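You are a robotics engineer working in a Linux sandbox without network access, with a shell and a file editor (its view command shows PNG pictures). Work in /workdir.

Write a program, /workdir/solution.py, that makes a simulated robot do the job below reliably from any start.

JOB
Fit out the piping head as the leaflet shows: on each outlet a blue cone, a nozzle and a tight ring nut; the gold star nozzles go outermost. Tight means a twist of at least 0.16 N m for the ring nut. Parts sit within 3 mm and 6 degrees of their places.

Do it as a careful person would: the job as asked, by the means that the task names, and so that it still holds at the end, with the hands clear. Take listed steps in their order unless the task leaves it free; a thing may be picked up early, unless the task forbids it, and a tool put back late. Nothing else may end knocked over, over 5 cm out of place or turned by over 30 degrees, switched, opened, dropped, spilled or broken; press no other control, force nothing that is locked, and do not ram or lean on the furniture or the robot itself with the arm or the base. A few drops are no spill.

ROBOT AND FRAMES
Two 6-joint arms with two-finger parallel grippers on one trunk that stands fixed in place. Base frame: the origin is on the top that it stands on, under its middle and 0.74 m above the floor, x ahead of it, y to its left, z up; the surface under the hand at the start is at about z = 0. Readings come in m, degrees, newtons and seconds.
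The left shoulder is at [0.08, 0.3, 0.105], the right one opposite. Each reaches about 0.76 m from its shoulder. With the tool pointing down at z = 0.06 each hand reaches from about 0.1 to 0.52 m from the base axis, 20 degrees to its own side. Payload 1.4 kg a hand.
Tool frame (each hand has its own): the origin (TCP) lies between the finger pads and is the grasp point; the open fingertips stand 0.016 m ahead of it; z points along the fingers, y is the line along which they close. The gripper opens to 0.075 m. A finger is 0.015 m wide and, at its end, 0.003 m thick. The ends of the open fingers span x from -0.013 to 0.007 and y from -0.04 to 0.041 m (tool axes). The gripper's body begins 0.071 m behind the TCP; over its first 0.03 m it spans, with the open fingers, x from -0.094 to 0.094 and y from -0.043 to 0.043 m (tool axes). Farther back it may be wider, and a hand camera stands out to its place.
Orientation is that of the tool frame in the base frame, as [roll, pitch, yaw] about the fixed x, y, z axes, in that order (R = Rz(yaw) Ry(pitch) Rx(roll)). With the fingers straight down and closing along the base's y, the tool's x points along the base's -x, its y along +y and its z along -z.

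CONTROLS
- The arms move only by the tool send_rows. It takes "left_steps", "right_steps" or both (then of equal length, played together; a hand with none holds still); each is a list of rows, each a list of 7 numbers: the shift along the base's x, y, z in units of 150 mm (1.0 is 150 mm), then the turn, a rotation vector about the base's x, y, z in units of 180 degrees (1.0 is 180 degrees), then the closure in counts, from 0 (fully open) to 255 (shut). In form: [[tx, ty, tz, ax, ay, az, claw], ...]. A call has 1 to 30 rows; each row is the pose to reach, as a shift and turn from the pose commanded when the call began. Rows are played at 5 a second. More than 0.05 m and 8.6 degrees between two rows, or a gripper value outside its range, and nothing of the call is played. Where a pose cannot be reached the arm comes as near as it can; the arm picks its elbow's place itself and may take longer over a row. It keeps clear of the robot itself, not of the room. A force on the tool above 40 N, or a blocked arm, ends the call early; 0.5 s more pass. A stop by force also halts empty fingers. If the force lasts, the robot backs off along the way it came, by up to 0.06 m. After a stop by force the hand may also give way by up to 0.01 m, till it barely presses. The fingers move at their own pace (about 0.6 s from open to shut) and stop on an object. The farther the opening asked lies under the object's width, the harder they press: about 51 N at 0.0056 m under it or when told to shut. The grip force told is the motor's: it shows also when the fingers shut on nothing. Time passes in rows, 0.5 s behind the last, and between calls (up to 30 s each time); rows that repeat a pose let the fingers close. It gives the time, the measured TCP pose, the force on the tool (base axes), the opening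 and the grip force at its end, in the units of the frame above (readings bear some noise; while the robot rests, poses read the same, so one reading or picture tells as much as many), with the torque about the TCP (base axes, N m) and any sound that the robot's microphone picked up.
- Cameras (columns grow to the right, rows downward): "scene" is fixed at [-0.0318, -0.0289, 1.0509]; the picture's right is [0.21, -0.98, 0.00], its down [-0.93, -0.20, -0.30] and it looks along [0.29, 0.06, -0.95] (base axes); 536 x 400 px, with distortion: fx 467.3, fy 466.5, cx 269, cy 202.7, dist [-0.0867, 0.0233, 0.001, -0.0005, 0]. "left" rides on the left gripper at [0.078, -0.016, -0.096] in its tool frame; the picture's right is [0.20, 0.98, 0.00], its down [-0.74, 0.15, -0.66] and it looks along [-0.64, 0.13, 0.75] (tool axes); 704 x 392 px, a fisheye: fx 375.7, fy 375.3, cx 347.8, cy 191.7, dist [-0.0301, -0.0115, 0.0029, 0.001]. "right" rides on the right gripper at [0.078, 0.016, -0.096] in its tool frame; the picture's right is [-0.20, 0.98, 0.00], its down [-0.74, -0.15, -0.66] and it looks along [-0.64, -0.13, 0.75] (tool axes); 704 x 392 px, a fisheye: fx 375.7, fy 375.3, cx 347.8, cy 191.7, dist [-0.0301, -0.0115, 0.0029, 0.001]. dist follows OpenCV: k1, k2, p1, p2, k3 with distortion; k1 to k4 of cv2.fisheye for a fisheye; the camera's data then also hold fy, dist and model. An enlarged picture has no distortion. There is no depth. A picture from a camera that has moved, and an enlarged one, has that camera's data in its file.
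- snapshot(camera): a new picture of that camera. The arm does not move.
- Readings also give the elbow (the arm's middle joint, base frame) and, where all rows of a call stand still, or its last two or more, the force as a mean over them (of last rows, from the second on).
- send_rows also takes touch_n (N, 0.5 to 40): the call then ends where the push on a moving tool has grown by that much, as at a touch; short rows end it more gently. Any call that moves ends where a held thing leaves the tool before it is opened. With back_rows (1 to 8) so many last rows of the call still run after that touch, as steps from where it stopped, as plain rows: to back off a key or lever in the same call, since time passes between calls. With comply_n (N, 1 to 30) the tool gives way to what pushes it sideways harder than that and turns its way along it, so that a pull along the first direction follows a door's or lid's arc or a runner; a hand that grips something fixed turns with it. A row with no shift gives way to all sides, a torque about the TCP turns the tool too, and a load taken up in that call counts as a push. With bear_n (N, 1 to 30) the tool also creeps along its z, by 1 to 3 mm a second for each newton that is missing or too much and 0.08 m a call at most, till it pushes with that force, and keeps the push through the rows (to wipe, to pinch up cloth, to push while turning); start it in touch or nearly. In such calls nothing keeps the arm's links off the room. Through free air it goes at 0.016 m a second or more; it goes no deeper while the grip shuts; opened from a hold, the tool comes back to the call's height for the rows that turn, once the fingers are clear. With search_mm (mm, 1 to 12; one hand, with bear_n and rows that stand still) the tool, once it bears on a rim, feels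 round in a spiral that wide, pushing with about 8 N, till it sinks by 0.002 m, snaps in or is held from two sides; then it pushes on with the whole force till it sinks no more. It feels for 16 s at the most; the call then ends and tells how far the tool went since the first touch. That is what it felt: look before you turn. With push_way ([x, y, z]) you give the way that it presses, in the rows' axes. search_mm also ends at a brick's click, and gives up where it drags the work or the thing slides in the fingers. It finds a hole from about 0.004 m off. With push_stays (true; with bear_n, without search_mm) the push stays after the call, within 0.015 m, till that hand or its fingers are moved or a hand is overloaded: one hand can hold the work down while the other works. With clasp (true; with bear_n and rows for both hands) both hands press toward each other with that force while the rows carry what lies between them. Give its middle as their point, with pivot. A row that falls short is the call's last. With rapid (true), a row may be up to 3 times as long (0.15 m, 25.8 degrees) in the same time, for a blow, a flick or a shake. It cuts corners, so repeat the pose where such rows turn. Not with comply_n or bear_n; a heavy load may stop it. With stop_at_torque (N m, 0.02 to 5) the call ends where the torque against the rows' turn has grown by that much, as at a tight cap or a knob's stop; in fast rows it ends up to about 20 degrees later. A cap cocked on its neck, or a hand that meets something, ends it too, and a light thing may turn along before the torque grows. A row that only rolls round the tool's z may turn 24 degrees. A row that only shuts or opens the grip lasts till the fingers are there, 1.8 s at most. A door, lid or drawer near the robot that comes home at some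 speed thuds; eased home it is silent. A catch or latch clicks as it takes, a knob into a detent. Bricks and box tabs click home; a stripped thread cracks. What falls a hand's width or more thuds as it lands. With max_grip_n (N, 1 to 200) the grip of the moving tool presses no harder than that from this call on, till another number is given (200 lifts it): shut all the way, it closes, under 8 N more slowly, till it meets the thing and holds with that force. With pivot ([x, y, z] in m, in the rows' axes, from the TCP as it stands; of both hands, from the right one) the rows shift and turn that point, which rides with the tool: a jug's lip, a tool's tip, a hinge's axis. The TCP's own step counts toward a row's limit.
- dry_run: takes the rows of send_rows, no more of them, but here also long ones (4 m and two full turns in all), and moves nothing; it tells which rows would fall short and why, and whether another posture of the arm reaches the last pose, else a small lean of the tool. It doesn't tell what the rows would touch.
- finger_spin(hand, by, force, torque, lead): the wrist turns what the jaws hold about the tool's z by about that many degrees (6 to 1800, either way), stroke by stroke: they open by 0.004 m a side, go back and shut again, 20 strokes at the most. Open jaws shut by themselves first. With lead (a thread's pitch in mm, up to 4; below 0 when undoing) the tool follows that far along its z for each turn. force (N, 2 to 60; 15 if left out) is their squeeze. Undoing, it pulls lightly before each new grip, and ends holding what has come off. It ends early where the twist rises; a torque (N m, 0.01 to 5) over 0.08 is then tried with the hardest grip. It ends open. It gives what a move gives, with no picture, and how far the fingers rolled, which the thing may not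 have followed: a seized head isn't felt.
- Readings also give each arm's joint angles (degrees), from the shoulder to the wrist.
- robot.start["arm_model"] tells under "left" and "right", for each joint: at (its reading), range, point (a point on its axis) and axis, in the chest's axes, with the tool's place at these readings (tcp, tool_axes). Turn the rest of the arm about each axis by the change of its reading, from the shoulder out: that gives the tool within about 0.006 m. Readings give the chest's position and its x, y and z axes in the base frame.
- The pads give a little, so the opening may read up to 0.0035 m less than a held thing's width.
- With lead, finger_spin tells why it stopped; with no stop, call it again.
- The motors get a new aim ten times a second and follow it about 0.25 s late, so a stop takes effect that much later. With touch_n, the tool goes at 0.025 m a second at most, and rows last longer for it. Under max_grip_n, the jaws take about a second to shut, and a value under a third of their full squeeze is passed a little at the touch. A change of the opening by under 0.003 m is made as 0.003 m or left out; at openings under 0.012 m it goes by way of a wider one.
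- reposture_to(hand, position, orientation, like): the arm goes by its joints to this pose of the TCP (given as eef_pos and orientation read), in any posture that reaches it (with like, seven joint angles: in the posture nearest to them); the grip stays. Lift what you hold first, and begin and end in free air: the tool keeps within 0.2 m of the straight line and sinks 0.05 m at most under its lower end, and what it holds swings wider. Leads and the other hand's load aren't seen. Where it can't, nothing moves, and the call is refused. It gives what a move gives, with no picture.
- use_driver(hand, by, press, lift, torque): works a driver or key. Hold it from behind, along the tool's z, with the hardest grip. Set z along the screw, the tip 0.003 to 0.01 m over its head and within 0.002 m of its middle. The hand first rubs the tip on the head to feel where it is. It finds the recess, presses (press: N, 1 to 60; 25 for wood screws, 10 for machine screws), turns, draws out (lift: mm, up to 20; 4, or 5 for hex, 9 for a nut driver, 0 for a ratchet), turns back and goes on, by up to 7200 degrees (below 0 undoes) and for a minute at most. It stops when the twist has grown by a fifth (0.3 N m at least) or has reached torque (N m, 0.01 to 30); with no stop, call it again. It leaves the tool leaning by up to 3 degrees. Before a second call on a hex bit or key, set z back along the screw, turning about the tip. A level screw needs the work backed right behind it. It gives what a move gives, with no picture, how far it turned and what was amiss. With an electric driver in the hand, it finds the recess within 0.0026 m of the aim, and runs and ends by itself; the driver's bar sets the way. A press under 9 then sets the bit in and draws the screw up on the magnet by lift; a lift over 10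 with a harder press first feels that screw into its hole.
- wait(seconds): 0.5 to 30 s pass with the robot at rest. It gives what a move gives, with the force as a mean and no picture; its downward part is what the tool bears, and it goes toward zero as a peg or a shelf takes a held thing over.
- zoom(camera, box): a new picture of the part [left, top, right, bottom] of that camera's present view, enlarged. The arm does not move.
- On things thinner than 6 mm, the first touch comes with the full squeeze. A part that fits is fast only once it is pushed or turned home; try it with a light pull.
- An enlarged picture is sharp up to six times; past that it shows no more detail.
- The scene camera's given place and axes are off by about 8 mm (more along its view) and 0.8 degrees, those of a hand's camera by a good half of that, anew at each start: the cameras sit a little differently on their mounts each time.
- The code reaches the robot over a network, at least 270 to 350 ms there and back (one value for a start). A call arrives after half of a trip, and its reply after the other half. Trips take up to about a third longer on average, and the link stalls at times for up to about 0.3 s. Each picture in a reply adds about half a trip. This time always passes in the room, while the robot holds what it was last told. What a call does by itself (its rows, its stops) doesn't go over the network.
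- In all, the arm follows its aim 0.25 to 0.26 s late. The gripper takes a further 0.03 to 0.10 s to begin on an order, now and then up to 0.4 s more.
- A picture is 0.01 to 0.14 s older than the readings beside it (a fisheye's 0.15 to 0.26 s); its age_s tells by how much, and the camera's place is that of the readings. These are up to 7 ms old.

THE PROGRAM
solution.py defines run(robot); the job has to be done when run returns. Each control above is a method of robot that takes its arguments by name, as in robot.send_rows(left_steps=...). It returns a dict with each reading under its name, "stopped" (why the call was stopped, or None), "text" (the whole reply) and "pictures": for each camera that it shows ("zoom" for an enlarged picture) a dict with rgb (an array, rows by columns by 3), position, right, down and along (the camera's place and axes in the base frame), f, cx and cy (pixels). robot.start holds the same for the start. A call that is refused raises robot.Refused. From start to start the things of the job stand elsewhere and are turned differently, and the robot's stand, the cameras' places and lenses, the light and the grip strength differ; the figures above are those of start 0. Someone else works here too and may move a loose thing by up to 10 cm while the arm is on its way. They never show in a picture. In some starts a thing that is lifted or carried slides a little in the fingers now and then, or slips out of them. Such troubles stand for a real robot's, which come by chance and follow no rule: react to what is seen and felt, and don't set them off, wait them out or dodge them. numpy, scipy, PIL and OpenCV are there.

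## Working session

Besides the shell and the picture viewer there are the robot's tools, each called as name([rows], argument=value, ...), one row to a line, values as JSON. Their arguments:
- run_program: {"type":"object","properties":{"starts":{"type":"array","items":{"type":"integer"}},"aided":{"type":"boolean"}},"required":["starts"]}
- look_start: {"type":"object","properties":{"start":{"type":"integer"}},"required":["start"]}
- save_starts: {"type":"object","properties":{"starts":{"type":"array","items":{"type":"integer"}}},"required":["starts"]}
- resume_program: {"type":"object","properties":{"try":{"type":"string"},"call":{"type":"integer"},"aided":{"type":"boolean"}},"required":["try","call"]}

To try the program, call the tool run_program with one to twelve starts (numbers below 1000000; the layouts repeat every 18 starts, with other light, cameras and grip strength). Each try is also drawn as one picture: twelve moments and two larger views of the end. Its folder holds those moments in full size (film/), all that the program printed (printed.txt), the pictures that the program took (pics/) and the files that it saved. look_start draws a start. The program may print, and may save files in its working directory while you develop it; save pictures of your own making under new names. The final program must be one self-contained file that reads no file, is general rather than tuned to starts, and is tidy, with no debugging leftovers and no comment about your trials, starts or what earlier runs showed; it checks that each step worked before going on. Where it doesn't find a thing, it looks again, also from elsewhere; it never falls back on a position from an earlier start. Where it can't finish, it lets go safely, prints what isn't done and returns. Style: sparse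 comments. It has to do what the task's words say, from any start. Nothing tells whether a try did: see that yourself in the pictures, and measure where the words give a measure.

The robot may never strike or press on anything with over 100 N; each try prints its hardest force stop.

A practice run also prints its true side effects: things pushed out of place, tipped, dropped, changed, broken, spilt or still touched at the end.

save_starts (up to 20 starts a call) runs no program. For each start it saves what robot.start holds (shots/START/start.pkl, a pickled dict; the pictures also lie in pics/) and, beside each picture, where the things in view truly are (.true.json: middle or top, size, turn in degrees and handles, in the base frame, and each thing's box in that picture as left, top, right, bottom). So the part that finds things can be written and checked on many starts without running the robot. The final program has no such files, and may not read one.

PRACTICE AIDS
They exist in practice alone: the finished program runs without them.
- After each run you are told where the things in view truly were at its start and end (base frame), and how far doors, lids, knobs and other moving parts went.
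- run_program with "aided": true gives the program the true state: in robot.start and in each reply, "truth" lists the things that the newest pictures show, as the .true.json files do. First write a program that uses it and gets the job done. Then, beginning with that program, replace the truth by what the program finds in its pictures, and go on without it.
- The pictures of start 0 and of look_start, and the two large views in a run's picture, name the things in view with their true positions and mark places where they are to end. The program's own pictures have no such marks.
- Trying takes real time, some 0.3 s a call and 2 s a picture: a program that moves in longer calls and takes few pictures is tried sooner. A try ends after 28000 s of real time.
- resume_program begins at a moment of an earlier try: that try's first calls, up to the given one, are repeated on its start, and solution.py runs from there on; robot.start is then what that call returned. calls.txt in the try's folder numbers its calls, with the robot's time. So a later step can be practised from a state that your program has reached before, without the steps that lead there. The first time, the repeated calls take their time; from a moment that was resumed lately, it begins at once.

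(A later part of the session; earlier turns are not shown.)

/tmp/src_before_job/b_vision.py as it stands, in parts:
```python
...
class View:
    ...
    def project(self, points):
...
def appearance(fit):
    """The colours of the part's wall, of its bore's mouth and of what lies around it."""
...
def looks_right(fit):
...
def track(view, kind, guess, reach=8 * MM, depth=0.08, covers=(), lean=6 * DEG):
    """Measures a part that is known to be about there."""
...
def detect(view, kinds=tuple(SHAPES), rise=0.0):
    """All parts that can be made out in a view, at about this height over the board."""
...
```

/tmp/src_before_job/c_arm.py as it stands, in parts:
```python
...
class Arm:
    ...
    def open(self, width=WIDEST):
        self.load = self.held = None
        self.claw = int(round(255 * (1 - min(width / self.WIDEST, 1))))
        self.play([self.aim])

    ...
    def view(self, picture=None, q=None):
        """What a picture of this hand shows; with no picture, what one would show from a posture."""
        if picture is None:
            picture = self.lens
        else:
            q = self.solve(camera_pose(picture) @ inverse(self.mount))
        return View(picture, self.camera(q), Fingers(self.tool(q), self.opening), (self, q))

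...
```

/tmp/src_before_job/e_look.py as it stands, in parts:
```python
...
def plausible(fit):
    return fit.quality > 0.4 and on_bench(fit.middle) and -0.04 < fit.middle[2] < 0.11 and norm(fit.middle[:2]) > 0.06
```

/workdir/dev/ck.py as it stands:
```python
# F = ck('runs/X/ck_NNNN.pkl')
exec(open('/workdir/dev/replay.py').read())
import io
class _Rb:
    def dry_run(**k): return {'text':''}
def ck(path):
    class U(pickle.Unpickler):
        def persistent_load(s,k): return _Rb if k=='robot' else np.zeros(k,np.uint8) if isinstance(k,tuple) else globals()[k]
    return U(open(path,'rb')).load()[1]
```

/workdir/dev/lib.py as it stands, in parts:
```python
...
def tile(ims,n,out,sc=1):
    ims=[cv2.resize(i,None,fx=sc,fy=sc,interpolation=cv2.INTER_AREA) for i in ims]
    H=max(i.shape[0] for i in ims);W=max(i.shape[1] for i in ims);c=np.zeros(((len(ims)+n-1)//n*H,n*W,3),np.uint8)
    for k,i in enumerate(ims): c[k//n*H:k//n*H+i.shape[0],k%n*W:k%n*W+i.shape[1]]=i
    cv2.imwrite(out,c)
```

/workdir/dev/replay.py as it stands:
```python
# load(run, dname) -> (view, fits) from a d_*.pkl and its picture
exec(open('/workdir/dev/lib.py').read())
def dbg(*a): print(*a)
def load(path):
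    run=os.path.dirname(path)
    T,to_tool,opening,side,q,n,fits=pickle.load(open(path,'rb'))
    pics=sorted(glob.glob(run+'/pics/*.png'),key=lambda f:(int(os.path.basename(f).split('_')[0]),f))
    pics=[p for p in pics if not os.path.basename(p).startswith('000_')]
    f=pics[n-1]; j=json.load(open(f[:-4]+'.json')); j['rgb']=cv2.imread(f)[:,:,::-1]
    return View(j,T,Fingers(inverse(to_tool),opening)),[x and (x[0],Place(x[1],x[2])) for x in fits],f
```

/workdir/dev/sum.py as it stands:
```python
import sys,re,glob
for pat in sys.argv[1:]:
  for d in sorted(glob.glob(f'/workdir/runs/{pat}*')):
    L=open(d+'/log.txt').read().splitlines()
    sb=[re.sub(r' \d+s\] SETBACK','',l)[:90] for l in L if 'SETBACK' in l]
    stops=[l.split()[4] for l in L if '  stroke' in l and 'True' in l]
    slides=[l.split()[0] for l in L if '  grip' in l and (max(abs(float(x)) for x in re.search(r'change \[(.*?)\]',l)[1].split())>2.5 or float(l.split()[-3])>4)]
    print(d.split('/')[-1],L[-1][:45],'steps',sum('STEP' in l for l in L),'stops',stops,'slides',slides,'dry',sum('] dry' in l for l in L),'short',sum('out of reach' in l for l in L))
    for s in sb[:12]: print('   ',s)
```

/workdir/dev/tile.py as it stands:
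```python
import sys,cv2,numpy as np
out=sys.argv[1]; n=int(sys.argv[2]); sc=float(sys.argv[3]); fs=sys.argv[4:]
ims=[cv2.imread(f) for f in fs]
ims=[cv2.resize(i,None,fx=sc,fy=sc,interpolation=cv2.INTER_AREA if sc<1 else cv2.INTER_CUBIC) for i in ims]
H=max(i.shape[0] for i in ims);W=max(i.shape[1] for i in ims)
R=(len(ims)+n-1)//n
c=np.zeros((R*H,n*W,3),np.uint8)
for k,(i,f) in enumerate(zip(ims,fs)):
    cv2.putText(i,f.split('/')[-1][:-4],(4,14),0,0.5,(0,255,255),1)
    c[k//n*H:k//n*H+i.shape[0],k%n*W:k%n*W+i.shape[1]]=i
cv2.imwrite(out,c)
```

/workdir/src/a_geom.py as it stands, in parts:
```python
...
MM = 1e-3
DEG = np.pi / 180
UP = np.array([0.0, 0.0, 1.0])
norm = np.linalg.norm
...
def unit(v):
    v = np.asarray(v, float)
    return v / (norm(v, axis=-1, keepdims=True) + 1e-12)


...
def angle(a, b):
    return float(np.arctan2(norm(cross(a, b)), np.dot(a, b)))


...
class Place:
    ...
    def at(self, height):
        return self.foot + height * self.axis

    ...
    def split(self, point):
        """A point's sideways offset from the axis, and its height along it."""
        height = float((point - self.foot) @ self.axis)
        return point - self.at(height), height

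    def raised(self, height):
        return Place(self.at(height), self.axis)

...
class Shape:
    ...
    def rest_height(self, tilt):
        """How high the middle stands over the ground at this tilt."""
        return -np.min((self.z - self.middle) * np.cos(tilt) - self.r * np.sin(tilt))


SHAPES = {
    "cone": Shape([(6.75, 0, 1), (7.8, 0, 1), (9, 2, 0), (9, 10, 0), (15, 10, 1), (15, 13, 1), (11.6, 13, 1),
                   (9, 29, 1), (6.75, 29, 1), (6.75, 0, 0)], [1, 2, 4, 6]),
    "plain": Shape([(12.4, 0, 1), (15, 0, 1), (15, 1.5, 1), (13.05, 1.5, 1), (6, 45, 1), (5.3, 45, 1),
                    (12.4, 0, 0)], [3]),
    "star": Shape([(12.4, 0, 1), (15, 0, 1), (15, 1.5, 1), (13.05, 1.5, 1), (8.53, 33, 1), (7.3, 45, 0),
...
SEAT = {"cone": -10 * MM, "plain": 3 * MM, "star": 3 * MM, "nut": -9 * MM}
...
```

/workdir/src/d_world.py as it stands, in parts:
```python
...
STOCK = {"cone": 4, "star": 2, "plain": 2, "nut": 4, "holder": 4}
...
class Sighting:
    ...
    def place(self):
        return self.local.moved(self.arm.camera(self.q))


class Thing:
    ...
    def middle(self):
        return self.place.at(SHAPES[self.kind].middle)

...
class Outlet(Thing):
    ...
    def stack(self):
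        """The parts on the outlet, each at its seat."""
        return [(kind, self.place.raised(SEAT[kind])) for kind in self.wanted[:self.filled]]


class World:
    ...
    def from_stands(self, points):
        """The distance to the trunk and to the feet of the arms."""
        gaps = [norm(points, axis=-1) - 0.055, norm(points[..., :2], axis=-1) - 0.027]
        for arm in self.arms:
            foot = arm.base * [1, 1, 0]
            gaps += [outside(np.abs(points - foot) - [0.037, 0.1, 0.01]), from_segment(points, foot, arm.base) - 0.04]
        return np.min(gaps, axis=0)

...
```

run_program(starts=[35,27,25,28,20,32,33,19])

```text
start 35: the program ran to its end; ended at 1689 s after 966 calls; force stops 0; side effects: none; picture: runs/016_start35/film.png
truly, at the start (base frame, m): piping head middle [0.184, -0.202, 0.035], turned -91.0 degrees; blue cone middle [0.21, 0.168, 0.027], turned -150.0 degrees; star nozzle middle [0.388, 0.113, 0.035], turned 93.0 degrees; blue cone middle [0.223, 0.279, 0.027], turned -33.0 degrees; plain nozzle middle [0.475, -0.24, 0.035], turned 92.0 degrees; blue cone middle [0.274, -0.134, 0.027], turned -111.0 degrees; plain nozzle middle [0.462, 0.082, 0.035], turned 93.0 degrees; blue cone middle [0.304, -0.271, 0.027], turned 114.0 degrees; star nozzle middle [0.336, -0.071, 0.035], turned -176.0 degrees; ring nut middle [0.343, 0.295, 0.021], turned 111.0 degrees; ring nut middle [0.33, 0.027, 0.021], turned 15.0 degrees; ring nut middle [0.465, -0.13, 0.021], turned -99.0 degrees; ring nut middle [0.411, -0.359, 0.021], turned -55.0 degrees; nozzle board middle [0.343, -0.066, 0.011], turned -90.0 degrees; piping head leaflet middle [0.616, -0.002, 0.133], turned -90.0 degrees
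truly, at the end (base frame, m): piping head middle [0.18, -0.202, 0.033], turned -90.0 degrees; star nozzle middle [0.167, -0.097, 0.081], turned -32.0 degrees; plain nozzle middle [0.167, -0.237, 0.081], turned 83.0 degrees; plain nozzle middle [0.167, -0.167, 0.081], turned -6.0 degrees; star nozzle middle [0.166, -0.307, 0.081], turned 103.0 degrees; ring nut middle [0.174, -0.167, 0.057], turned -34.0 degrees; ring nut middle [0.174, -0.097, 0.057], turned -35.0 degrees; ring nut middle [0.174, -0.237, 0.057], turned -17.0 degrees; ring nut middle [0.345, -0.142, 0.021], turned 69.0 degrees
Setback: a cone is not where it was seen
Setback: a cone no longer sits on its outlet
Not done: outlet 4 lacks: cone, star, nut

start 27: the program ran to its end; ended at 1424 s after 845 calls; force stops 0; side effects: none; picture: runs/016_start27/film.png
truly, at the start (base frame, m): piping head middle [0.26, -0.02, 0.036], turned -90.0 degrees; blue cone middle [0.254, 0.325, 0.027], turned 121.0 degrees; star nozzle middle [0.428, 0.19, 0.035], turned 32.0 degrees; blue cone middle [0.186, 0.024, 0.027], turned -91.0 degrees; plain nozzle middle [0.381, -0.122, 0.035], turned 122.0 degrees; blue cone middle [0.163, -0.198, 0.015], turned -79.0 degrees; plain nozzle middle [0.464, -0.231, 0.035], turned -150.0 degrees; blue cone middle [0.255, -0.332, 0.027], turned -95.0 degrees; star nozzle middle [0.454, 0.111, 0.035], turned 155.0 degrees; ring nut middle [0.459, 0.252, 0.021], turned -81.0 degrees; ring nut middle [0.449, -0.013, 0.021], turned -16.0 degrees; ring nut middle [0.474, -0.12, 0.021], turned -143.0 degrees; ring nut middle [0.435, -0.314, 0.021], turned 71.0 degrees; nozzle board middle [0.335, -0.02, 0.011], turned -90.0 degrees; piping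 head leaflet middle [0.615, -0.02, 0.133], turned -90.0 degrees
truly, at the end (base frame, m): piping head middle [0.261, -0.02, 0.036], turned -90.0 degrees; star nozzle middle [0.261, 0.086, 0.086], turned -2.0 degrees; plain nozzle middle [0.261, -0.054, 0.086], turned 151.0 degrees; plain nozzle middle [0.261, 0.016, 0.086], turned -86.0 degrees; star nozzle middle [0.261, -0.124, 0.086], turned 109.0 degrees; ring nut middle [0.261, 0.085, 0.06], turned 179.0 degrees; ring nut middle [0.261, 0.015, 0.06], turned 19.0 degrees; ring nut middle [0.261, -0.055, 0.06], turned -107.0 degrees; ring nut middle [0.26, -0.125, 0.06], turned 106.0 degrees
Setback: the right arm stopped: stopped in row 11 (right hand): the held thing left the tool; the commanded pose is now the measured one
Setback: the right arm stopped: stopped in row 24 (right hand): the held thing left the tool; the commanded pose is now the measured one
All four outlets are fitted and their nuts are tight.

start 25: the program ran to its end; ended at 1362 s after 831 calls; force stops 0; side effects: none; picture: runs/016_start25/film.png
truly, at the start (base frame, m): piping head middle [0.172, -0.04, 0.035], turned -113.0 degrees; blue cone middle [0.221, 0.291, 0.027], turned 42.0 degrees; star nozzle middle [0.343, -0.155, 0.035], turned -144.0 degrees; blue cone middle [0.189, 0.223, 0.027], turned -55.0 degrees; plain nozzle middle [0.378, -0.212, 0.035], turned -11.0 degrees; blue cone middle [0.267, -0.244, 0.027], turned -90.0 degrees; plain nozzle middle [0.466, 0.17, 0.035], turned 47.0 degrees; blue cone middle [0.298, -0.317, 0.027], turned 134.0 degrees; star nozzle middle [0.33, 0.164, 0.035], turned 12.0 degrees; ring nut middle [0.396, 0.347, 0.021], turned 69.0 degrees;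 ring nut middle [0.469, 0.084, 0.021], turned -12.0 degrees; ring nut middle [0.352, 0.018, 0.021], turned 0.0 degrees; ring nut middle [0.444, -0.313, 0.021], turned -129.0 degrees; nozzle board middle [0.334, -0.029, 0.011], turned -90.0 degrees; piping head leaflet middle [0.613, -0.015, 0.133], turned -90.0 degrees
truly, at the end (base frame, m): piping head middle [0.169, -0.04, 0.035], turned -112.0 degrees; star nozzle middle [0.123, -0.137, 0.08], turned -119.0 degrees; plain nozzle middle [0.15, -0.072, 0.082], turned 64.0 degrees; plain nozzle middle [0.176, -0.007, 0.085], turned 8.0 degrees; star nozzle middle [0.203, 0.057, 0.088], turned -8.0 degrees; ring nut middle [0.206, 0.057, 0.062], turned -21.0 degrees; ring nut middle [0.127, -0.137, 0.054], turned -78.0 degrees; ring nut middle [0.18, -0.007, 0.06], turned -140.0 degrees; ring nut middle [0.153, -0.072, 0.057], turned -37.0 degrees
Setback: a plain is not where it was seen
All four outlets are fitted and their nuts are tight.

start 28: the program ran to its end; ended at 1365 s after 800 calls; force stops 0; side effects: none; picture: runs/016_start28/film.png
truly, at the start (base frame, m): piping head middle [0.184, 0.049, 0.036], turned 82.0 degrees; blue cone middle [0.221, 0.27, 0.027], turned -45.0 degrees; star nozzle middle [0.37, 0.097, 0.035], turned 104.0 degrees; blue cone middle [0.176, 0.387, 0.027], turned 162.0 degrees; plain nozzle middle [0.321, 0.114, 0.035], turned 91.0 degrees; blue cone middle [0.293, 0.018, 0.027], turned -158.0 degrees; plain nozzle middle [0.385, -0.14, 0.035], turned 102.0 degrees; blue cone middle [0.258, -0.261, 0.027], turned -69.0 degrees; star nozzle middle [0.462, 0.272, 0.035], turned 104.0 degrees; ring nut middle [0.313, 0.389, 0.021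], turned -22.0 degrees; ring nut middle [0.323, 0.267, 0.021], turned -134.0 degrees; ring nut middle [0.313, -0.099, 0.021], turned -107.0 degrees; ring nut middle [0.422, -0.235, 0.021], turned -21.0 degrees; nozzle board middle [0.326, 0.071, 0.011], turned -88.0 degrees; piping head leaflet middle [0.614, 0.065, 0.133], turned -92.0 degrees
truly, at the end (base frame, m): piping head middle [0.184, 0.049, 0.036], turned 82.0 degrees; star nozzle middle [0.169, -0.055, 0.086], turned 65.0 degrees; plain nozzle middle [0.19, 0.084, 0.086], turned 53.0 degrees; plain nozzle middle [0.179, 0.015, 0.086], turned 155.0 degrees; star nozzle middle [0.199, 0.153, 0.086], turned 78.0 degrees; ring nut middle [0.2, 0.153, 0.06], turned -76.0 degrees; ring nut middle [0.189, 0.084, 0.06], turned 159.0 degrees; ring nut middle [0.179, 0.014, 0.06], turned -75.0 degrees; ring nut middle [0.169, -0.055, 0.06], turned 35.0 degrees
Setback: the right arm stopped: stopped in row 22 (right hand): the held thing left the tool; the commanded pose is now the measured one
All four outlets are fitted and their nuts are tight.

start 20: the program ran to its end; ended at 1399 s after 869 calls; force stops 0; side effects: none; picture: runs/016_start20/film.png
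truly, at the start (base frame, m): piping head middle [0.144, 0.057, 0.036], turned 89.0 degrees; blue cone middle [0.19, 0.318, 0.027], turned -21.0 degrees; star nozzle middle [0.389, 0.112, 0.035], turned -119.0 degrees; blue cone middle [0.217, 0.057, 0.027], turned 170.0 degrees; plain nozzle middle [0.321, -0.122, 0.035], turned 25.0 degrees; plain nozzle middle [0.373, -0.06, 0.035], turned 37.0 degrees; blue cone middle [0.24, -0.029, 0.027], turned -8.0 degrees; star nozzle middle [0.411, -0.118, 0.035], turned 167.0 degrees; ring nut middle [0.302, 0.351, 0.021], turned -147.0 degrees; ring nut middle [0.37, 0.172, 0.021], turned -178.0 degrees; ring nut middle [0.361, 0.023, 0.021], turned -15.0 degrees; ring nut middle [0.405, -0.347, 0.021], turned 48.0 degrees; piping head leaflet middle [0.563, -0.026, 0.133], turned -88.0 degrees; nozzle board middle [0.286, -0.029, 0.011], turned -91.0 degrees
truly, at the end (base frame, m): piping head middle [0.145, 0.057, 0.036], turned 89.0 degrees; blue cone middle [0.147, 0.162, 0.065], turned -117.0 degrees; star nozzle middle [0.147, 0.162, 0.086], turned -135.0 degrees; plain nozzle middle [0.144, 0.022, 0.086], turned 71.0 degrees; blue cone middle [0.143, -0.048, 0.065], turned 138.0 degrees; plain nozzle middle [0.146, 0.092, 0.086], turned 77.0 degrees; star nozzle middle [0.143, -0.048, 0.086], turned -132.0 degrees; ring nut middle [0.146, 0.162, 0.06], turned -135.0 degrees; ring nut middle [0.145, 0.092, 0.06], turned 112.0 degrees; ring nut middle [0.144, 0.022, 0.06], turned -47.0 degrees; ring nut middle [0.143, -0.048, 0.06], turned 133.0 degrees
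Setback: the left arm stopped: stopped in row 8 (left hand): the held thing left the tool; the commanded pose is now the measured one
All four outlets are fitted and their nuts are tight.

start 32: the program ran to its end; ended at 1395 s after 825 calls; force stops 0; side effects: none; picture: runs/016_start32/film.png
truly, at the start (base frame, m): piping head middle [0.21, -0.02, 0.036], turned -90.0 degrees; star nozzle middle [0.345, -0.142, 0.035], turned 172.0 degrees; blue cone middle [0.087, 0.072, 0.013], turned -103.0 degrees; plain nozzle middle [0.402, -0.014, 0.035], turned -41.0 degrees; blue cone middle [0.2, -0.309, 0.027], turned 37.0 degrees; plain nozzle middle [0.38, 0.094, 0.035], turned 122.0 degrees; blue cone middle [0.111, -0.152, 0.015], turned 166.0 degrees; star nozzle middle [0.299, -0.203, 0.035], turned -35.0 degrees; ring nut middle [0.28, 0.286, 0.021], turned -139.0 degrees; ring nut middle [0.415, 0.172, 0.021], turned -154.0 degrees; ring nut middle [0.369, -0.24, 0.021], turned -111.0 degrees; ring nut middle [0.3, -0.402, 0.021], turned -159.0 degrees; piping head leaflet middle [0.56, -0.053, 0.133], turned -90.0 degrees; nozzle board middle [0.285, -0.02, 0.011], turned -90.0 degrees
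truly, at the end (base frame, m): piping head middle [0.209, -0.019, 0.036], turned -90.0 degrees; star nozzle middle [0.209, 0.086, 0.086], turned -148.0 degrees; plain nozzle middle [0.209, -0.054, 0.086], turned -9.0 degrees; plain nozzle middle [0.209, 0.015, 0.086], turned 94.0 degrees; star nozzle middle [0.21, -0.124, 0.086], turned -12.0 degrees; ring nut middle [0.21, 0.086, 0.06], turned 158.0 degrees; ring nut middle [0.209, 0.016, 0.06], turned 147.0 degrees; ring nut middle [0.209, -0.054, 0.06], turned -52.0 degrees; ring nut middle [0.209, -0.124, 0.06], turned -70.0 degrees
Setback: a cone is not where it was seen
Setback: the right arm stopped: stopped in row 20 (right hand): the held thing left the tool; the commanded pose is now the measured one
All four outlets are fitted and their nuts are tight.

start 33: the program ran to its end; ended at 1571 s after 926 calls; force stops 0; side effects: none; picture: runs/016_start33/film.png
truly, at the start (base frame, m): piping head middle [0.26, -0.02, 0.036], turned -90.0 degrees; blue cone middle [0.168, 0.25, 0.015], turned -69.0 degrees; star nozzle middle [0.481, -0.135, 0.035], turned -54.0 degrees; blue cone middle [0.144, 0.034, 0.013], turned -142.0 degrees; plain nozzle middle [0.475, -0.073, 0.035], turned 8.0 degrees; blue cone middle [0.262, -0.263, 0.027], turned -123.0 degrees; plain nozzle middle [0.414, -0.174, 0.035], turned 74.0 degrees; blue cone middle [0.138, -0.106, 0.013], turned -154.0 degrees; star nozzle middle [0.387, 0.073, 0.035], turned -55.0 degrees; ring nut middle [0.371, 0.317, 0.021], turned -177.0 degrees; ring nut middle [0.454, 0.015, 0.021], turned 17.0 degrees; ring nut middle [0.351, -0.174, 0.021], turned 147.0 degrees; ring nut middle [0.406, -0.327, 0.021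], turned -86.0 degrees; nozzle board middle [0.335, -0.02, 0.011], turned -90.0 degrees; piping head leaflet middle [0.62, -0.04, 0.133], turned -91.0 degrees
truly, at the end (base frame, m): piping head middle [0.261, -0.02, 0.036], turned -90.0 degrees; star nozzle middle [0.261, -0.124, 0.086], turned -24.0 degrees; plain nozzle middle [0.26, 0.015, 0.086], turned 37.0 degrees; plain nozzle middle [0.26, -0.055, 0.086], turned 99.0 degrees; star nozzle middle [0.261, 0.086, 0.086], turned -70.0 degrees; ring nut middle [0.261, 0.085, 0.06], turned 130.0 degrees; ring nut middle [0.261, 0.015, 0.06], turned -28.0 degrees; ring nut middle [0.261, -0.055, 0.06], turned -167.0 degrees; ring nut middle [0.26, -0.125, 0.06], turned -137.0 degrees
Setback: an outlet is not to be seen
All four outlets are fitted and their nuts are tight.

start 19: the program ran to its end; ended at 1639 s after 968 calls; force stops 0; side effects: none; picture: runs/016_start19/film.png
truly, at the start (base frame, m): piping head middle [0.216, -0.049, 0.036], turned -90.0 degrees; blue cone middle [0.238, 0.311, 0.027], turned -151.0 degrees; star nozzle middle [0.352, 0.012, 0.035], turned 24.0 degrees; blue cone middle [0.159, 0.169, 0.027], turned -127.0 degrees; plain nozzle middle [0.416, -0.107, 0.035], turned 54.0 degrees; blue cone middle [0.222, -0.292, 0.027], turned 56.0 degrees; plain nozzle middle [0.358, 0.146, 0.035], turned -4.0 degrees; blue cone middle [0.127, -0.175, 0.015], turned -16.0 degrees; star nozzle middle [0.417, -0.03, 0.035], turned 50.0 degrees; ring nut middle [0.396, 0.211, 0.021], turned 35.0 degrees; ring nut middle [0.416, 0.069, 0.021], turned 15.0 degrees; ring nut middle [0.32, -0.133, 0.021], turned -161.0 degrees; ring nut middle [0.273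, -0.42, 0.021], turned 175.0 degrees; nozzle board middle [0.291, -0.049, 0.011], turned -90.0 degrees; piping head leaflet middle [0.567, 0.003, 0.133], turned -88.0 degrees
truly, at the end (base frame, m): piping head middle [0.216, -0.049, 0.036], turned -90.0 degrees; star nozzle middle [0.215, 0.056, 0.086], turned 14.0 degrees; blue cone middle [0.216, -0.014, 0.065], turned -173.0 degrees; plain nozzle middle [0.215, -0.084, 0.086], turned 78.0 degrees; plain nozzle middle [0.216, -0.014, 0.086], turned -60.0 degrees; star nozzle middle [0.216, -0.153, 0.086], turned 45.0 degrees; ring nut middle [0.215, 0.056, 0.06], turned -31.0 degrees; ring nut middle [0.215, -0.014, 0.06], turned -12.0 degrees; ring nut middle [0.216, -0.084, 0.06], turned -142.0 degrees; ring nut middle [0.216, -0.154, 0.06], turned -85.0 degrees
Setback: the left arm stopped: stopped in row 10 (left hand): the held thing left the tool; the commanded pose is now the measured one
Setback: the right arm stopped: stopped in row 1 (right hand): the held thing left the tool; the commanded pose is now the measured one
Setback: a nut is not to be seen on its outlet
Setback: a nut sits on an outlet already
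Setback: a nut is not where it was seen
Setback: no way to grasp a nut was found
All four outlets are fitted and their nuts are tight.
```

```bash
cd /workdir && cp solution.py /tmp/sol_016.py && cp -r src /tmp/src_016 && python3 dev/sum.py 016; ls runs/016*/d_*_no*.jpg
```

```text
016_start19 [968 1639s] real 2797.5 cpu 111.75 pics 148 steps 16 stops ['1085.42', '1078.37', '17.14', '231.81', '1109.66'] slides ['[182'] dry 16 short 0
    [589 the left arm stopped: stopped in row 10 (left hand): the held thing left the tool; th
    [681 the right arm stopped: stopped in row 1 (right hand): the held thing left the tool; t
    [693 a nut is not to be seen on its outlet
    [704 a nut sits on an outlet already
    [798 a nut is not where it was seen
    [825 no way to grasp a nut was found
016_start20 [869 1399s] real 2527.55 cpu 56.92 pics 132 steps 12 stops ['1112.26', '1096.96', '1103.56'] slides [] dry 0 short 0
    [605 the left arm stopped: stopped in row 8 (left hand): the held thing left the tool; the
016_start25 [831 1362s] real 2766.27 cpu 52.7 pics 124 steps 13 stops ['1172.86', '1168.62', '1072.25', '1081.14'] slides ['[60'] dry 0 short 0
    [281 a plain is not where it was seen
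016_start27 [845 1424s] real 2572.25 cpu 50.53 pics 122 steps 12 stops ['1132.77', '1102.61', '1096.34', '1017.62'] slides [] dry 0 short 0
    [557 the right arm stopped: stopped in row 11 (right hand): the held thing left the tool; 
    [798 the right arm stopped: stopped in row 24 (right hand): the held thing left the tool; 
016_start28 [800 1365s] real 2455.62 cpu 48.4 pics 120 steps 12 stops ['1001.16', '1098.72', '1091.55', '1071.51'] slides ['[602'] dry 0 short 0
    [426 the right arm stopped: stopped in row 22 (right hand): the held thing left the tool; 
016_start32 [825 1394s] real 2407.7 cpu 62.55 pics 128 steps 14 stops ['1094.04', '1079.35', '1012.39', '1074.15'] slides [] dry 0 short 0
    [124 a cone is not where it was seen
    [676 the right arm stopped: stopped in row 20 (right hand): the held thing left the tool; 
016_start33 [926 1571s] real 2585.18 cpu 71.54 pics 145 steps 15 stops ['1078.35', '1075.17', '1191.0', '1077.96'] slides ['[171', '[240'] dry 0 short 4
    [136 an outlet is not to be seen
016_start35 [966 1688s] real 3504.97 cpu 163.72 pics 162 steps 13 stops ['1092.54', '1079.38', '1098.3'] slides ['[144', '[185'] dry 4 short 4
    [50 a cone is not where it was seen
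    [835 a cone no longer sits on its outlet
runs/016_start19/d_0693_nonut.jpg
runs/016_start33/d_0105_nooutlet.jpg
runs/016_start33/d_0116_nooutlet.jpg
runs/016_start33/d_0130_nooutlet.jpg
runs/016_start35/d_0835_nooutlet.jpg
```

```bash
cd /workdir && for s in 27 28 20; do echo == $s; grep -v "servo\|route" runs/016_start$s/log.txt | grep -B5 -A4 SETBACK | grep -v '!!' | cut -c1-130; done
```

```text
== 27
[552 924s]   twist 0.16 2.13 8.72
[553 925s]   twist 0.3 2.64 9.76
[554 927s]   twist 0.41 3.42 10.53
[555 928s]   twist 0.48 4.26 11.24
[557 933s] SETBACK the right arm stopped: stopped in row 11 (right hand): the held thing left the tool; the commanded pose is now 
[569 950s]   nut 0.65 0.7 [255.1 -51.4  53.7] [ 0.4  0.8 -2.9] [ 0.8 -0.6 57.3]
[579 963s]   nut 0.62 0.7 [254.1 -54.   53.7] [-1.  -2.6  0.1] [ 1.  -0.4 57.3]
[583 969s]   twist 0.35 3.23 1.4
[584 970s]   twist 0.33 2.85 3.33
--
[779 1309s]   stroke 222.0 775.78 False [0.08, -0.08, 0.12]
[783 1316s]   nut 0.62 0.72 [253.4  16.4  56.5] [ 0.2  0.5 -1.2] [ 1.  -0.3 57.3]
[789 1330s]   stroke 220.5 994.19 False [-0.1, 0.02, 0.12]
[793 1337s]   nut 0.61 0.72 [253.8  16.4  55.1] [ 0.5  0.  -1.4] [ 0.8 -0.4 57.3]
[798 1350s] SETBACK the right arm stopped: stopped in row 24 (right hand): the held thing left the tool; the commanded pose is now
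[811 1375s]   nut 0.73 0.58 [254.9  17.7  53.6] [ 0.8 -0.8 -3.1] [ 0.5  0.5 57.3]
[821 1388s]   nut 0.53 0.65 [254.6  22.   53.4] [-0.3  4.3 -0.1] [ 0.6  0.1 57.3]
[827 1398s]   stroke 220.5 1017.62 True [-0.03, 0.03, -0.17]
== 28
[406 664s]   stroke 219.0 774.82 False [-0.07, 0.04, 0.09]
[410 671s]   nut 0.55 0.73 [178.7   7.6  56.8] [-0.1  0.1 -1.2] [-0.1 -1.  57.3]
[416 686s]   stroke 222.0 994.94 False [0.01, -0.03, 0.1]
[420 692s]   nut 0.52 0.72 [179.4   7.3  55.4] [ 0.7 -0.3 -1.4] [-0.1 -1.1 57.3]
[426 709s] SETBACK the right arm stopped: stopped in row 22 (right hand): the held thing left the tool; the commanded pose is now 
[438 727s]   nut 0.61 0.7 [179.5  10.5  54.6] [-0.  -0.4 -2.9] [ 0.7 -0.2 57.3]
[448 740s]   nut 0.49 0.69 [178.4   7.9  55. ] [-1.1 -2.6  0.4] [-0.2 -1.2 57.3]
[454 749s]   stroke 220.5 1001.16 True [0.02, -0.06, -0.22]
== 20
[600 959s]   twist 0.26 2.87 7.55
[601 960s]   twist 0.33 3.06 8.84
[602 962s]   twist 0.4 3.67 9.71
[603 963s]   twist 0.47 3.94 10.92
[605 967s] SETBACK the left arm stopped: stopped in row 8 (left hand): the held thing left the tool; the commanded pose is now the
[617 983s]   nut 0.54 0.68 [135.9  22.4  53.6] [ 2.2  0.  -3.4] [ 0.7 -0.2 57.3]
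[627 994s]   nut 0.47 0.7 [136.3  24.7  53.6] [ 0.4  2.3 -0.1] [ 0.4  0.1 57.3]
[632 1001s]   twist 0.4 3.04 1.42
[633 1002s]   twist 0.33 2.69 3.25
```

```bash
cd /workdir && python3 dev/tile.py /tmp/a.png 3 0.6 runs/016*/d_*_no*.jpg runs/016_start19/d_0798_locate.jpg
```

```text
(no output)
```

View /tmp/a.png

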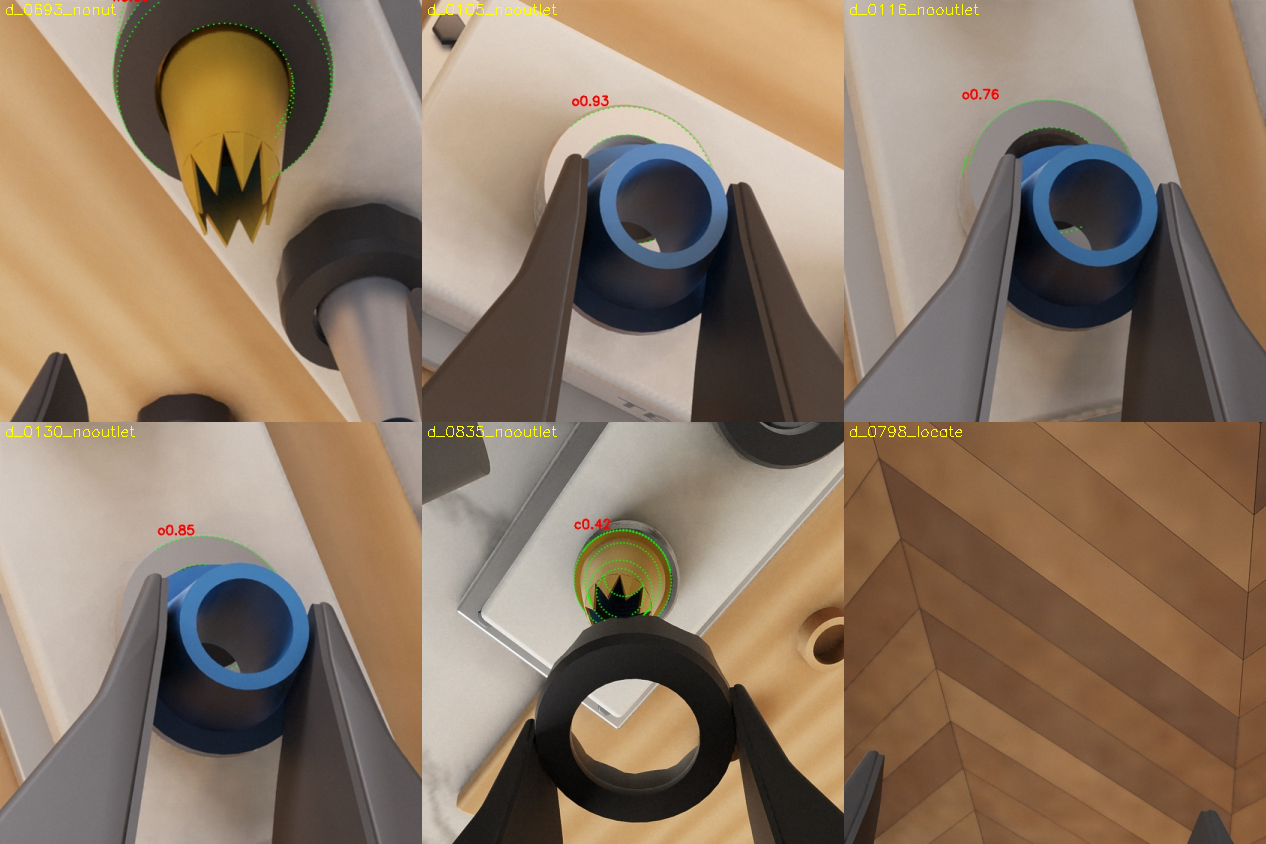

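```bash
cd /workdir && grep -v "servo\|route\|twist" runs/016_start19/log.txt | sed -n '/^\[693/,/^\[830/p' | grep -v '!!\|] dry\|] plan' | cut -c1-130 | head -40; echo; grep -h "  new" runs/016*/log.txt | cut -c1-100; echo; grep -v "servo\|route" runs/016_start35/log.txt | sed -n '/^\[83[0-9]/p' | cut -c1-200 | head
```

```text
[693 1146s] SETBACK a nut is not to be seen on its outlet
[698 1156s]   new nut [ 214.6 -154.    59.1] [-0.  0.  1.] 0.41
[698 1156s] STEP nut [ 214.6 -154.    59.1] 0.39 to 3
[703 1172s]   new star [281.9 261.7   8.6] [ 0.9 -0.3 -0.1] 0.63
[704 1172s]   see nut 0.43 1.0 [ 213.1 -150.    61.2] [-1.6  4.   2. ] [ 0.5 -0.1 57.3]
[704 1172s]   seated [-0.5  0.9  0. ] 0.51 0.21
[704 1172s] SETBACK a nut sits on an outlet already
[715 1189s]   nut 0.76 0.46 [ 214.2 -151.3   52. ] [ 0.6  0.4 -2.7] [ 0.4 -0.2 57.3]
[727 1204s]   nut 0.53 0.69 [ 210.7 -154.7   52.3] [-3.5 -3.4  0.3] [ 0.1 -0.2 57.3]
[733 1214s]   stroke 222.0 17.14 True [0.06, 0.01, -0.14]
[738 1220s]   nut 0.56 0.72 [ 211.  -155.2   52.3] [ 0.4 -0.5  0. ] [ 0.1 -0.3 57.3]
[747 1233s]   nut 0.49 0.7 [ 213.2 -153.1   52.5] [2.1 2.2 0.2] [ 0.9 -0.9 57.3]
[753 1246s]   stroke 223.5 -204.9 False [0.73, -0.28, -0.09]
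[755 1247s]   nut 0.56 0.69 [ 211.6 -155.3   53.6] [-1.5 -2.2  1.1] [-0.1 -0.3 57.3]
[762 1265s]   stroke 228.0 224.52 False [-0.12, 0.1, 0.38]
[766 1271s]   nut 0.6 0.71 [ 211.2 -155.3   52.3] [-0.4  0.  -1.3] [-0.  -0.3 57.3]
[772 1280s]   stroke 225.0 231.81 True [0.01, 0.08, -0.4]
[777 1286s]   nut 0.57 0.72 [ 211.4 -156.1   52.5] [ 0.2 -0.8  0.2] [-0.  -0.2 57.3]
[791 1303s] STEP nut [367.1 653.2  38.7] 20.94 to 1
[798 1318s] SETBACK a nut is not where it was seen
[809 1340s]   new nut [ 90.9 401.3  57.9] [ 1.   0.  -0.2] 0.71
[809 1340s] STEP nut [ 90.9 401.3  57.9] 99.48 to 1
[825 1340s] SETBACK no way to grasp a nut was found
[860 1434s]   new nut [320.4 -10.4  20.4] [-0. -0.  1.] 0.69
[860 1434s]   new plain [244.6 -80.1  48.9] [-0.1  0.   1. ] 0.42
[860 1434s] STEP nut [320.4 -10.4  20.4] 1.21 to 1
[867 1456s]   see nut 0.55 1.0 [315.2 -11.3  22.1] [-5.1 -0.9  1.7] [ 0.3 -0.1 57.3]
[870 1460s]   see nut 0.57 1.0 [314.9  -9.5  21.6] [-1.6  1.9 -0. ] [ 0.2 -0.4 57.3]
[878 1470s]   grip 0.54 0.95 change [0.2 0.1 0. ] 0.26 w 42.9
[882 1478s]   grip 0.52 0.95 change [-0.1 -0.   0.1] 0.03 w 42.9
[882 1478s]   under 0.62 0.47 [-1.1  0.4 -0.1]
[882 1478s]   outlet plain 0.64 0.8 [212.4 -11.6  61.6] [-1.4  1.7  0.2] [ 0.3 -0.4 57.3]
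[890 1487s]   grip 0.43 0.95 change [ 0.1  0.1 -0.1] 0.09 w 42.9
[898 1499s]   pressed [ 1.3  1.5 -0. ] 0.94
[900 1504s]   stroke 117.0 114.71 False [-0.09, -0.02, 0.1]
[904 1510s]   nut 0.5 0.7 [211.  -16.5  58.1] [-1.7 -4.3 -0.4] [ 0.1 -0.5 57.3]
[910 1525s]   stroke 222.0 334.5 False [-0.15, 0.08, 0.05]
[914 1531s]   nut 0.56 0.72 [210.7 -16.6  56.8] [-0.2 -0.1 -1.3] [ 0.1 -0.5 57.3]
[919 1544s]   stroke 220.5 552.98 False [-0.12, 0.07, 0.1]
[923 1551s]   nut 0.59 0.72 [210.8 -16.5  55.7] [ 0.1  0.  -1.1] [ 0.1 -0.5 57.3]

[49 84s]   new holder [ 228.6 -265.5   13.2] [ 0. -0.  1.] 0.67
[125 198s]   new nut [364.6 655.8  37.4] [0.  0.4 0.9] 0.56
[698 1156s]   new nut [ 214.6 -154.    59.1] [-0.  0.  1.] 0.41
[703 1172s]   new star [281.9 261.7   8.6] [ 0.9 -0.3 -0.1] 0.63
[809 1340s]   new nut [ 90.9 401.3  57.9] [ 1.   0.  -0.2] 0.71
[860 1434s]   new nut [320.4 -10.4  20.4] [-0. -0.  1.] 0.69
[860 1434s]   new plain [244.6 -80.1  48.9] [-0.1  0.   1. ] 0.42
[286 431s]   new plain [ 328.6 -282.    31. ] [-0.  0.  1.] 0.71
[50 90s]   new nut [ 78.  242.    5.6] [ 1.  0. -0.] 0.67
[122 205s]   new star [443.7 179.3   8. ] [-0.4 -0.9 -0.1] 0.55
[238 379s]   new nut [516.7 528.2  34.3] [0.  0.4 0.9] 0.72
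[354 560s]   new nut [548.6 602.1  12.4] [ 0.9 -0.5 -0. ] 0.6
[480 791s]   new nut [505.9 678.6   8.1] [ 0.5 -0.   0.9] 0.7
[123 212s]   new cone [ 199.8 -365.7   24.2] [0. 0. 1.] 0.61
[389 637s]   new nut [417.4 570.8  28.1] [-0.8  0.6  0. ] 0.6
[305 547s]   new nut [121.5 209.6  45.9] [-0.5 -0.   0.9] 0.61
[49 88s]   new cone [ 280.4 -189.2   27.8] [0. 0. 1.] 0.71
[133 208s]   new nut [343.7 294.5  21.6] [0. 0. 1.] 0.68
[479 783s]   new nut [370.6 584.3   6.6] [0.  0.4 0.9] 0.73
[856 1368s]   new star [ 158.9 -311.4   69.5] [0.1 0.1 1. ] 0.43
[862 1380s]   new nut [  57.7 -372.6    1.1] [-0.2  0.9 -0.2] 0.58
[869 1405s]   new star [  96.  -332.2    7.8] [-0.3  0.9 -0.2] 0.6
[882 1440s]   new holder [ 281.2 -378.     2.1] [-0. -0.  1.] 0.5
[914 1532s]   new star [ 101.8 -108.5    5.9] [ 0.1 -1.  -0.1] 0.52
[931 1586s]   new nut [  71.8 -391.6    3.6] [-0.  -1.   0.1] 0.49

[831 1325s]   grip 0.62 0.93 change [-0.2  0.4  0.6] 0.48 w 42.7
[835 1333s]   grip 0.64 0.94 change [ 0. -0.  0.] 0.04 w 42.7
[835 1333s]   outlet outlet 0.55 0.87 [ 169.1 -309.2   58. ] [-2.4 -0.9 -0.2] [-14.4   0.5  55.4]
[835 1333s] SETBACK a cone no longer sits on its outlet
```

```bash
cd /workdir && cat > /tmp/t.py <<'E'
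exec(open('/workdir/dev/ck.py').read())
v,fits,p=load('runs/016_start35/d_0835_nooutlet.pkl');c=load('runs/016_start35/d_0835_grip.pkl')[1][0]
F=ck([f for f in sorted(glob.glob('runs/016_start35/ck_*')) if int(f[-8:-4])<835][-1]);g=F.world.outlets[3].stack()[-1][1]
r=track(v,'star',g,12*MM,.04,[(SHAPES['nut'],c[1])],3*DEG);print(r.quality,r.share,(r.place.foot-g.foot)/MM,looks_right(r),appearance(r),angle(r.place.axis,F.world.head[:3,2])/DEG)
v2,f2,p=load('runs/016_start19/d_0693_nonut.pkl');r2=track(v2,'nut',f2[0][1],covers=[(SHAPES['star'],f2[0][1].raised(12*MM))]);print(r2.quality,r2.share,looks_right(r2),appearance(r2))
E
python3 /tmp/t.py; for s in 19:182 25:60 28:602 33:171 33:240 35:144 35:185; do grep "^\[${s#*:} .* grip" runs/016_start${s%:*}/log.txt; done; grep -h "seated" runs/016*/log.txt | python3 -c "
import sys,re,numpy as np
A=np.array([[float(x) for x in re.findall(r'-?\d+\.\d*',l.split('seated')[1])] for l in sys.stdin]);print(len(A),np.percentile(np.linalg.norm(A[:,:3],axis=1),[50,90,100]),np.percentile(A[:,3],[0,10,50,90,100]),np.percentile(A[:,4],[50,90,100]))"; grep -h "pressed" runs/016*/log.txt | awk '{print $NF}' | sort -n | tail -8 | tr '\n' ' '
```

```text
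0.706876050452521 0.9409937888198758 [-3.32 -0.66 -0.68] False (array([150., 120.,  69.]), array([51.5, 47.5, 41.5]), array([169. , 151.5, 120. ])) 0.8526214245477294
0.7219679428186926 0.5007874015748032 True (array([78. , 67.5, 62.5]), array([186., 142.,  47.]), array([185. , 151.5, 128.5]))
[182 278s]   grip 0.73 0.69 change [-2.2 -0.4 -0.2] 7.27 w 20.1
[60 100s]   grip 0.77 0.86 change [ 0.1  0.7 -1.9] 7.2 w 25.6
[602 1003s]   grip 0.51 0.96 change [-0.3  2.7  0.9] 0.18 w 43.4
[171 316s]   grip 0.82 0.78 change [0.1 0.2 3.7] 0.73 w 19.4
[240 431s]   grip 0.79 0.81 change [ 0.3 -1.6  0.8] 5.39 w 20.5
[144 222s]   grip 0.84 0.77 change [ 1.   0.1 -0.9] 7.71 w 25.4
[185 291s]   grip 0.88 0.73 change [-0.3  2.6 -0.8] 0.18 w 20.6
65 [1.48660687 2.50359569 3.13049517] [-1.7  -0.31  0.43  1.2   3.21] [0.47 1.07 1.43]
1.58 1.68 1.7 1.89 1.91 1.95 2.38 2.55 
```

```bash
cd /workdir && cat > dev/alldet.py <<'E'
# run detect on every wide snapshot of the given runs; dump fits + crops
exec(open('/workdir/dev/ck.py').read())
out=[]
for d in sys.argv[2:]:
    F=ck(sorted(glob.glob(d+'/ck_*.pkl'))[-1]);W=F.world
    good=[(t.kind,t.middle) for t in W.records+W.things if len(t.sightings)>1 or any(s.pixels>60 for s in t.sightings)]+[(k,p.at(SHAPES[k].middle)) for o in W.outlets for k,p in [(k,o.place.raised(SEAT[k])) for k in o.wanted]]
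    for f in sorted(glob.glob(d+'/pics/*_left.png')+glob.glob(d+'/pics/*_right.png')):
        if '/000_' in f: continue
        j=json.load(open(f[:-4]+'.json')); j['rgb']=cv2.imread(f)[:,:,::-1]
        arm=F.arms['right' in f[-10:]];v=arm.view(j)
        for fit in detect(v,STOCK):
            if not plausible(fit): continue
            s=unit(fit.middle-v.eye);ok=any(k==fit.kind and norm((m-fit.middle)-.7*((m-fit.middle)@s)*s)<15*MM for k,m in good)
            c=v.project(fit.middle)[0];r=int(3*fit.pixels)
            crop=cv2.resize(cv2.getRectSubPix(v.rgb[:,:,::-1].copy(),(2*r,2*r),tuple(c)),(110,110))
            low=fit.middle[2]-SHAPES[fit.kind].rest_height(angle(fit.place.axis,UP))
            out.append(dict(f=f,ok=ok,kind=fit.kind,q=fit.quality,share=fit.share,px=fit.pixels,dist=norm(fit.middle-v.eye),steep=-s[2],low=low,tilt=angle(fit.place.axis,UP)/DEG,stand=float(W.from_stands(fit.middle)),mid=fit.middle,app=appearance(fit),crop=crop,local=(fit.local.foot,fit.local.axis),T=v.T))
pickle.dump(out,open(sys.argv[1],'wb'))
E
(python3 dev/alldet.py /tmp/d1.pkl runs/016_start{19,20,25,27} runs/011_start4 & python3 dev/alldet.py /tmp/d2.pkl runs/016_start{28,32,33,35}; wait); cat > /tmp/t.py <<'E'
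exec(open('/workdir/dev/lib.py').read())
D=pickle.load(open('/tmp/d1.pkl','rb'))+pickle.load(open('/tmp/d2.pkl','rb'))
for k in STOCK:
    G=[d for d in D if d['ok'] and d['kind']==k];print(k,len(G),{n:np.percentile([d[n] for d in G],[1,10,50,90,99]) for n in ('q','dist')},np.percentile([d['low']/MM for d in G if d['mid'][2]<.048],[0,1,10,50,90,99]))
B=[d for d in D if not d['ok'] and d['kind']!='holder'];ims=[]
for i,d in enumerate(B):
    im=d['crop'].copy();cv2.putText(im,f"{i}{d['kind'][0]} {d['q']:.2f} {d['dist']:.2f}",(1,11),0,.4,(0,0,255),1);cv2.putText(im,f"t{d['tilt']:.0f} l{d['low']/MM:.0f} s{d['steep']:.1f}",(1,106),0,.4,(0,255,0),1);ims.append(im)
print(len(B));tile(ims[:88],11,'/tmp/a.png')
E
python3 /tmp/t.py
```

```text
cone 181 {'q': array([0.42, 0.49, 0.61, 0.72, 0.76]), 'dist': array([0.16, 0.17, 0.27, 0.37, 0.45])} [-9.47 -4.32 -0.87 10.16 12.2  14.24]
star 123 {'q': array([0.41, 0.45, 0.52, 0.6 , 0.64]), 'dist': array([0.15, 0.16, 0.28, 0.4 , 0.49])} [-2.72 -0.42  4.98  8.72 11.82 15.17]
plain 103 {'q': array([0.4 , 0.43, 0.53, 0.62, 0.71]), 'dist': array([0.16, 0.16, 0.27, 0.38, 0.44])} [-16.98 -13.43   2.8    9.58  11.89  14.33]
nut 307 {'q': array([0.43, 0.53, 0.63, 0.69, 0.74]), 'dist': array([0.16, 0.17, 0.28, 0.42, 0.48])} [-5.14  1.23  7.    9.68 11.12 12.38]
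holder 177 {'q': array([0.47, 0.54, 0.71, 0.81, 0.89]), 'dist': array([0.17, 0.21, 0.29, 0.38, 0.48])} [-12.94  -8.81  -1.99   1.97   5.78   7.33]
144
```

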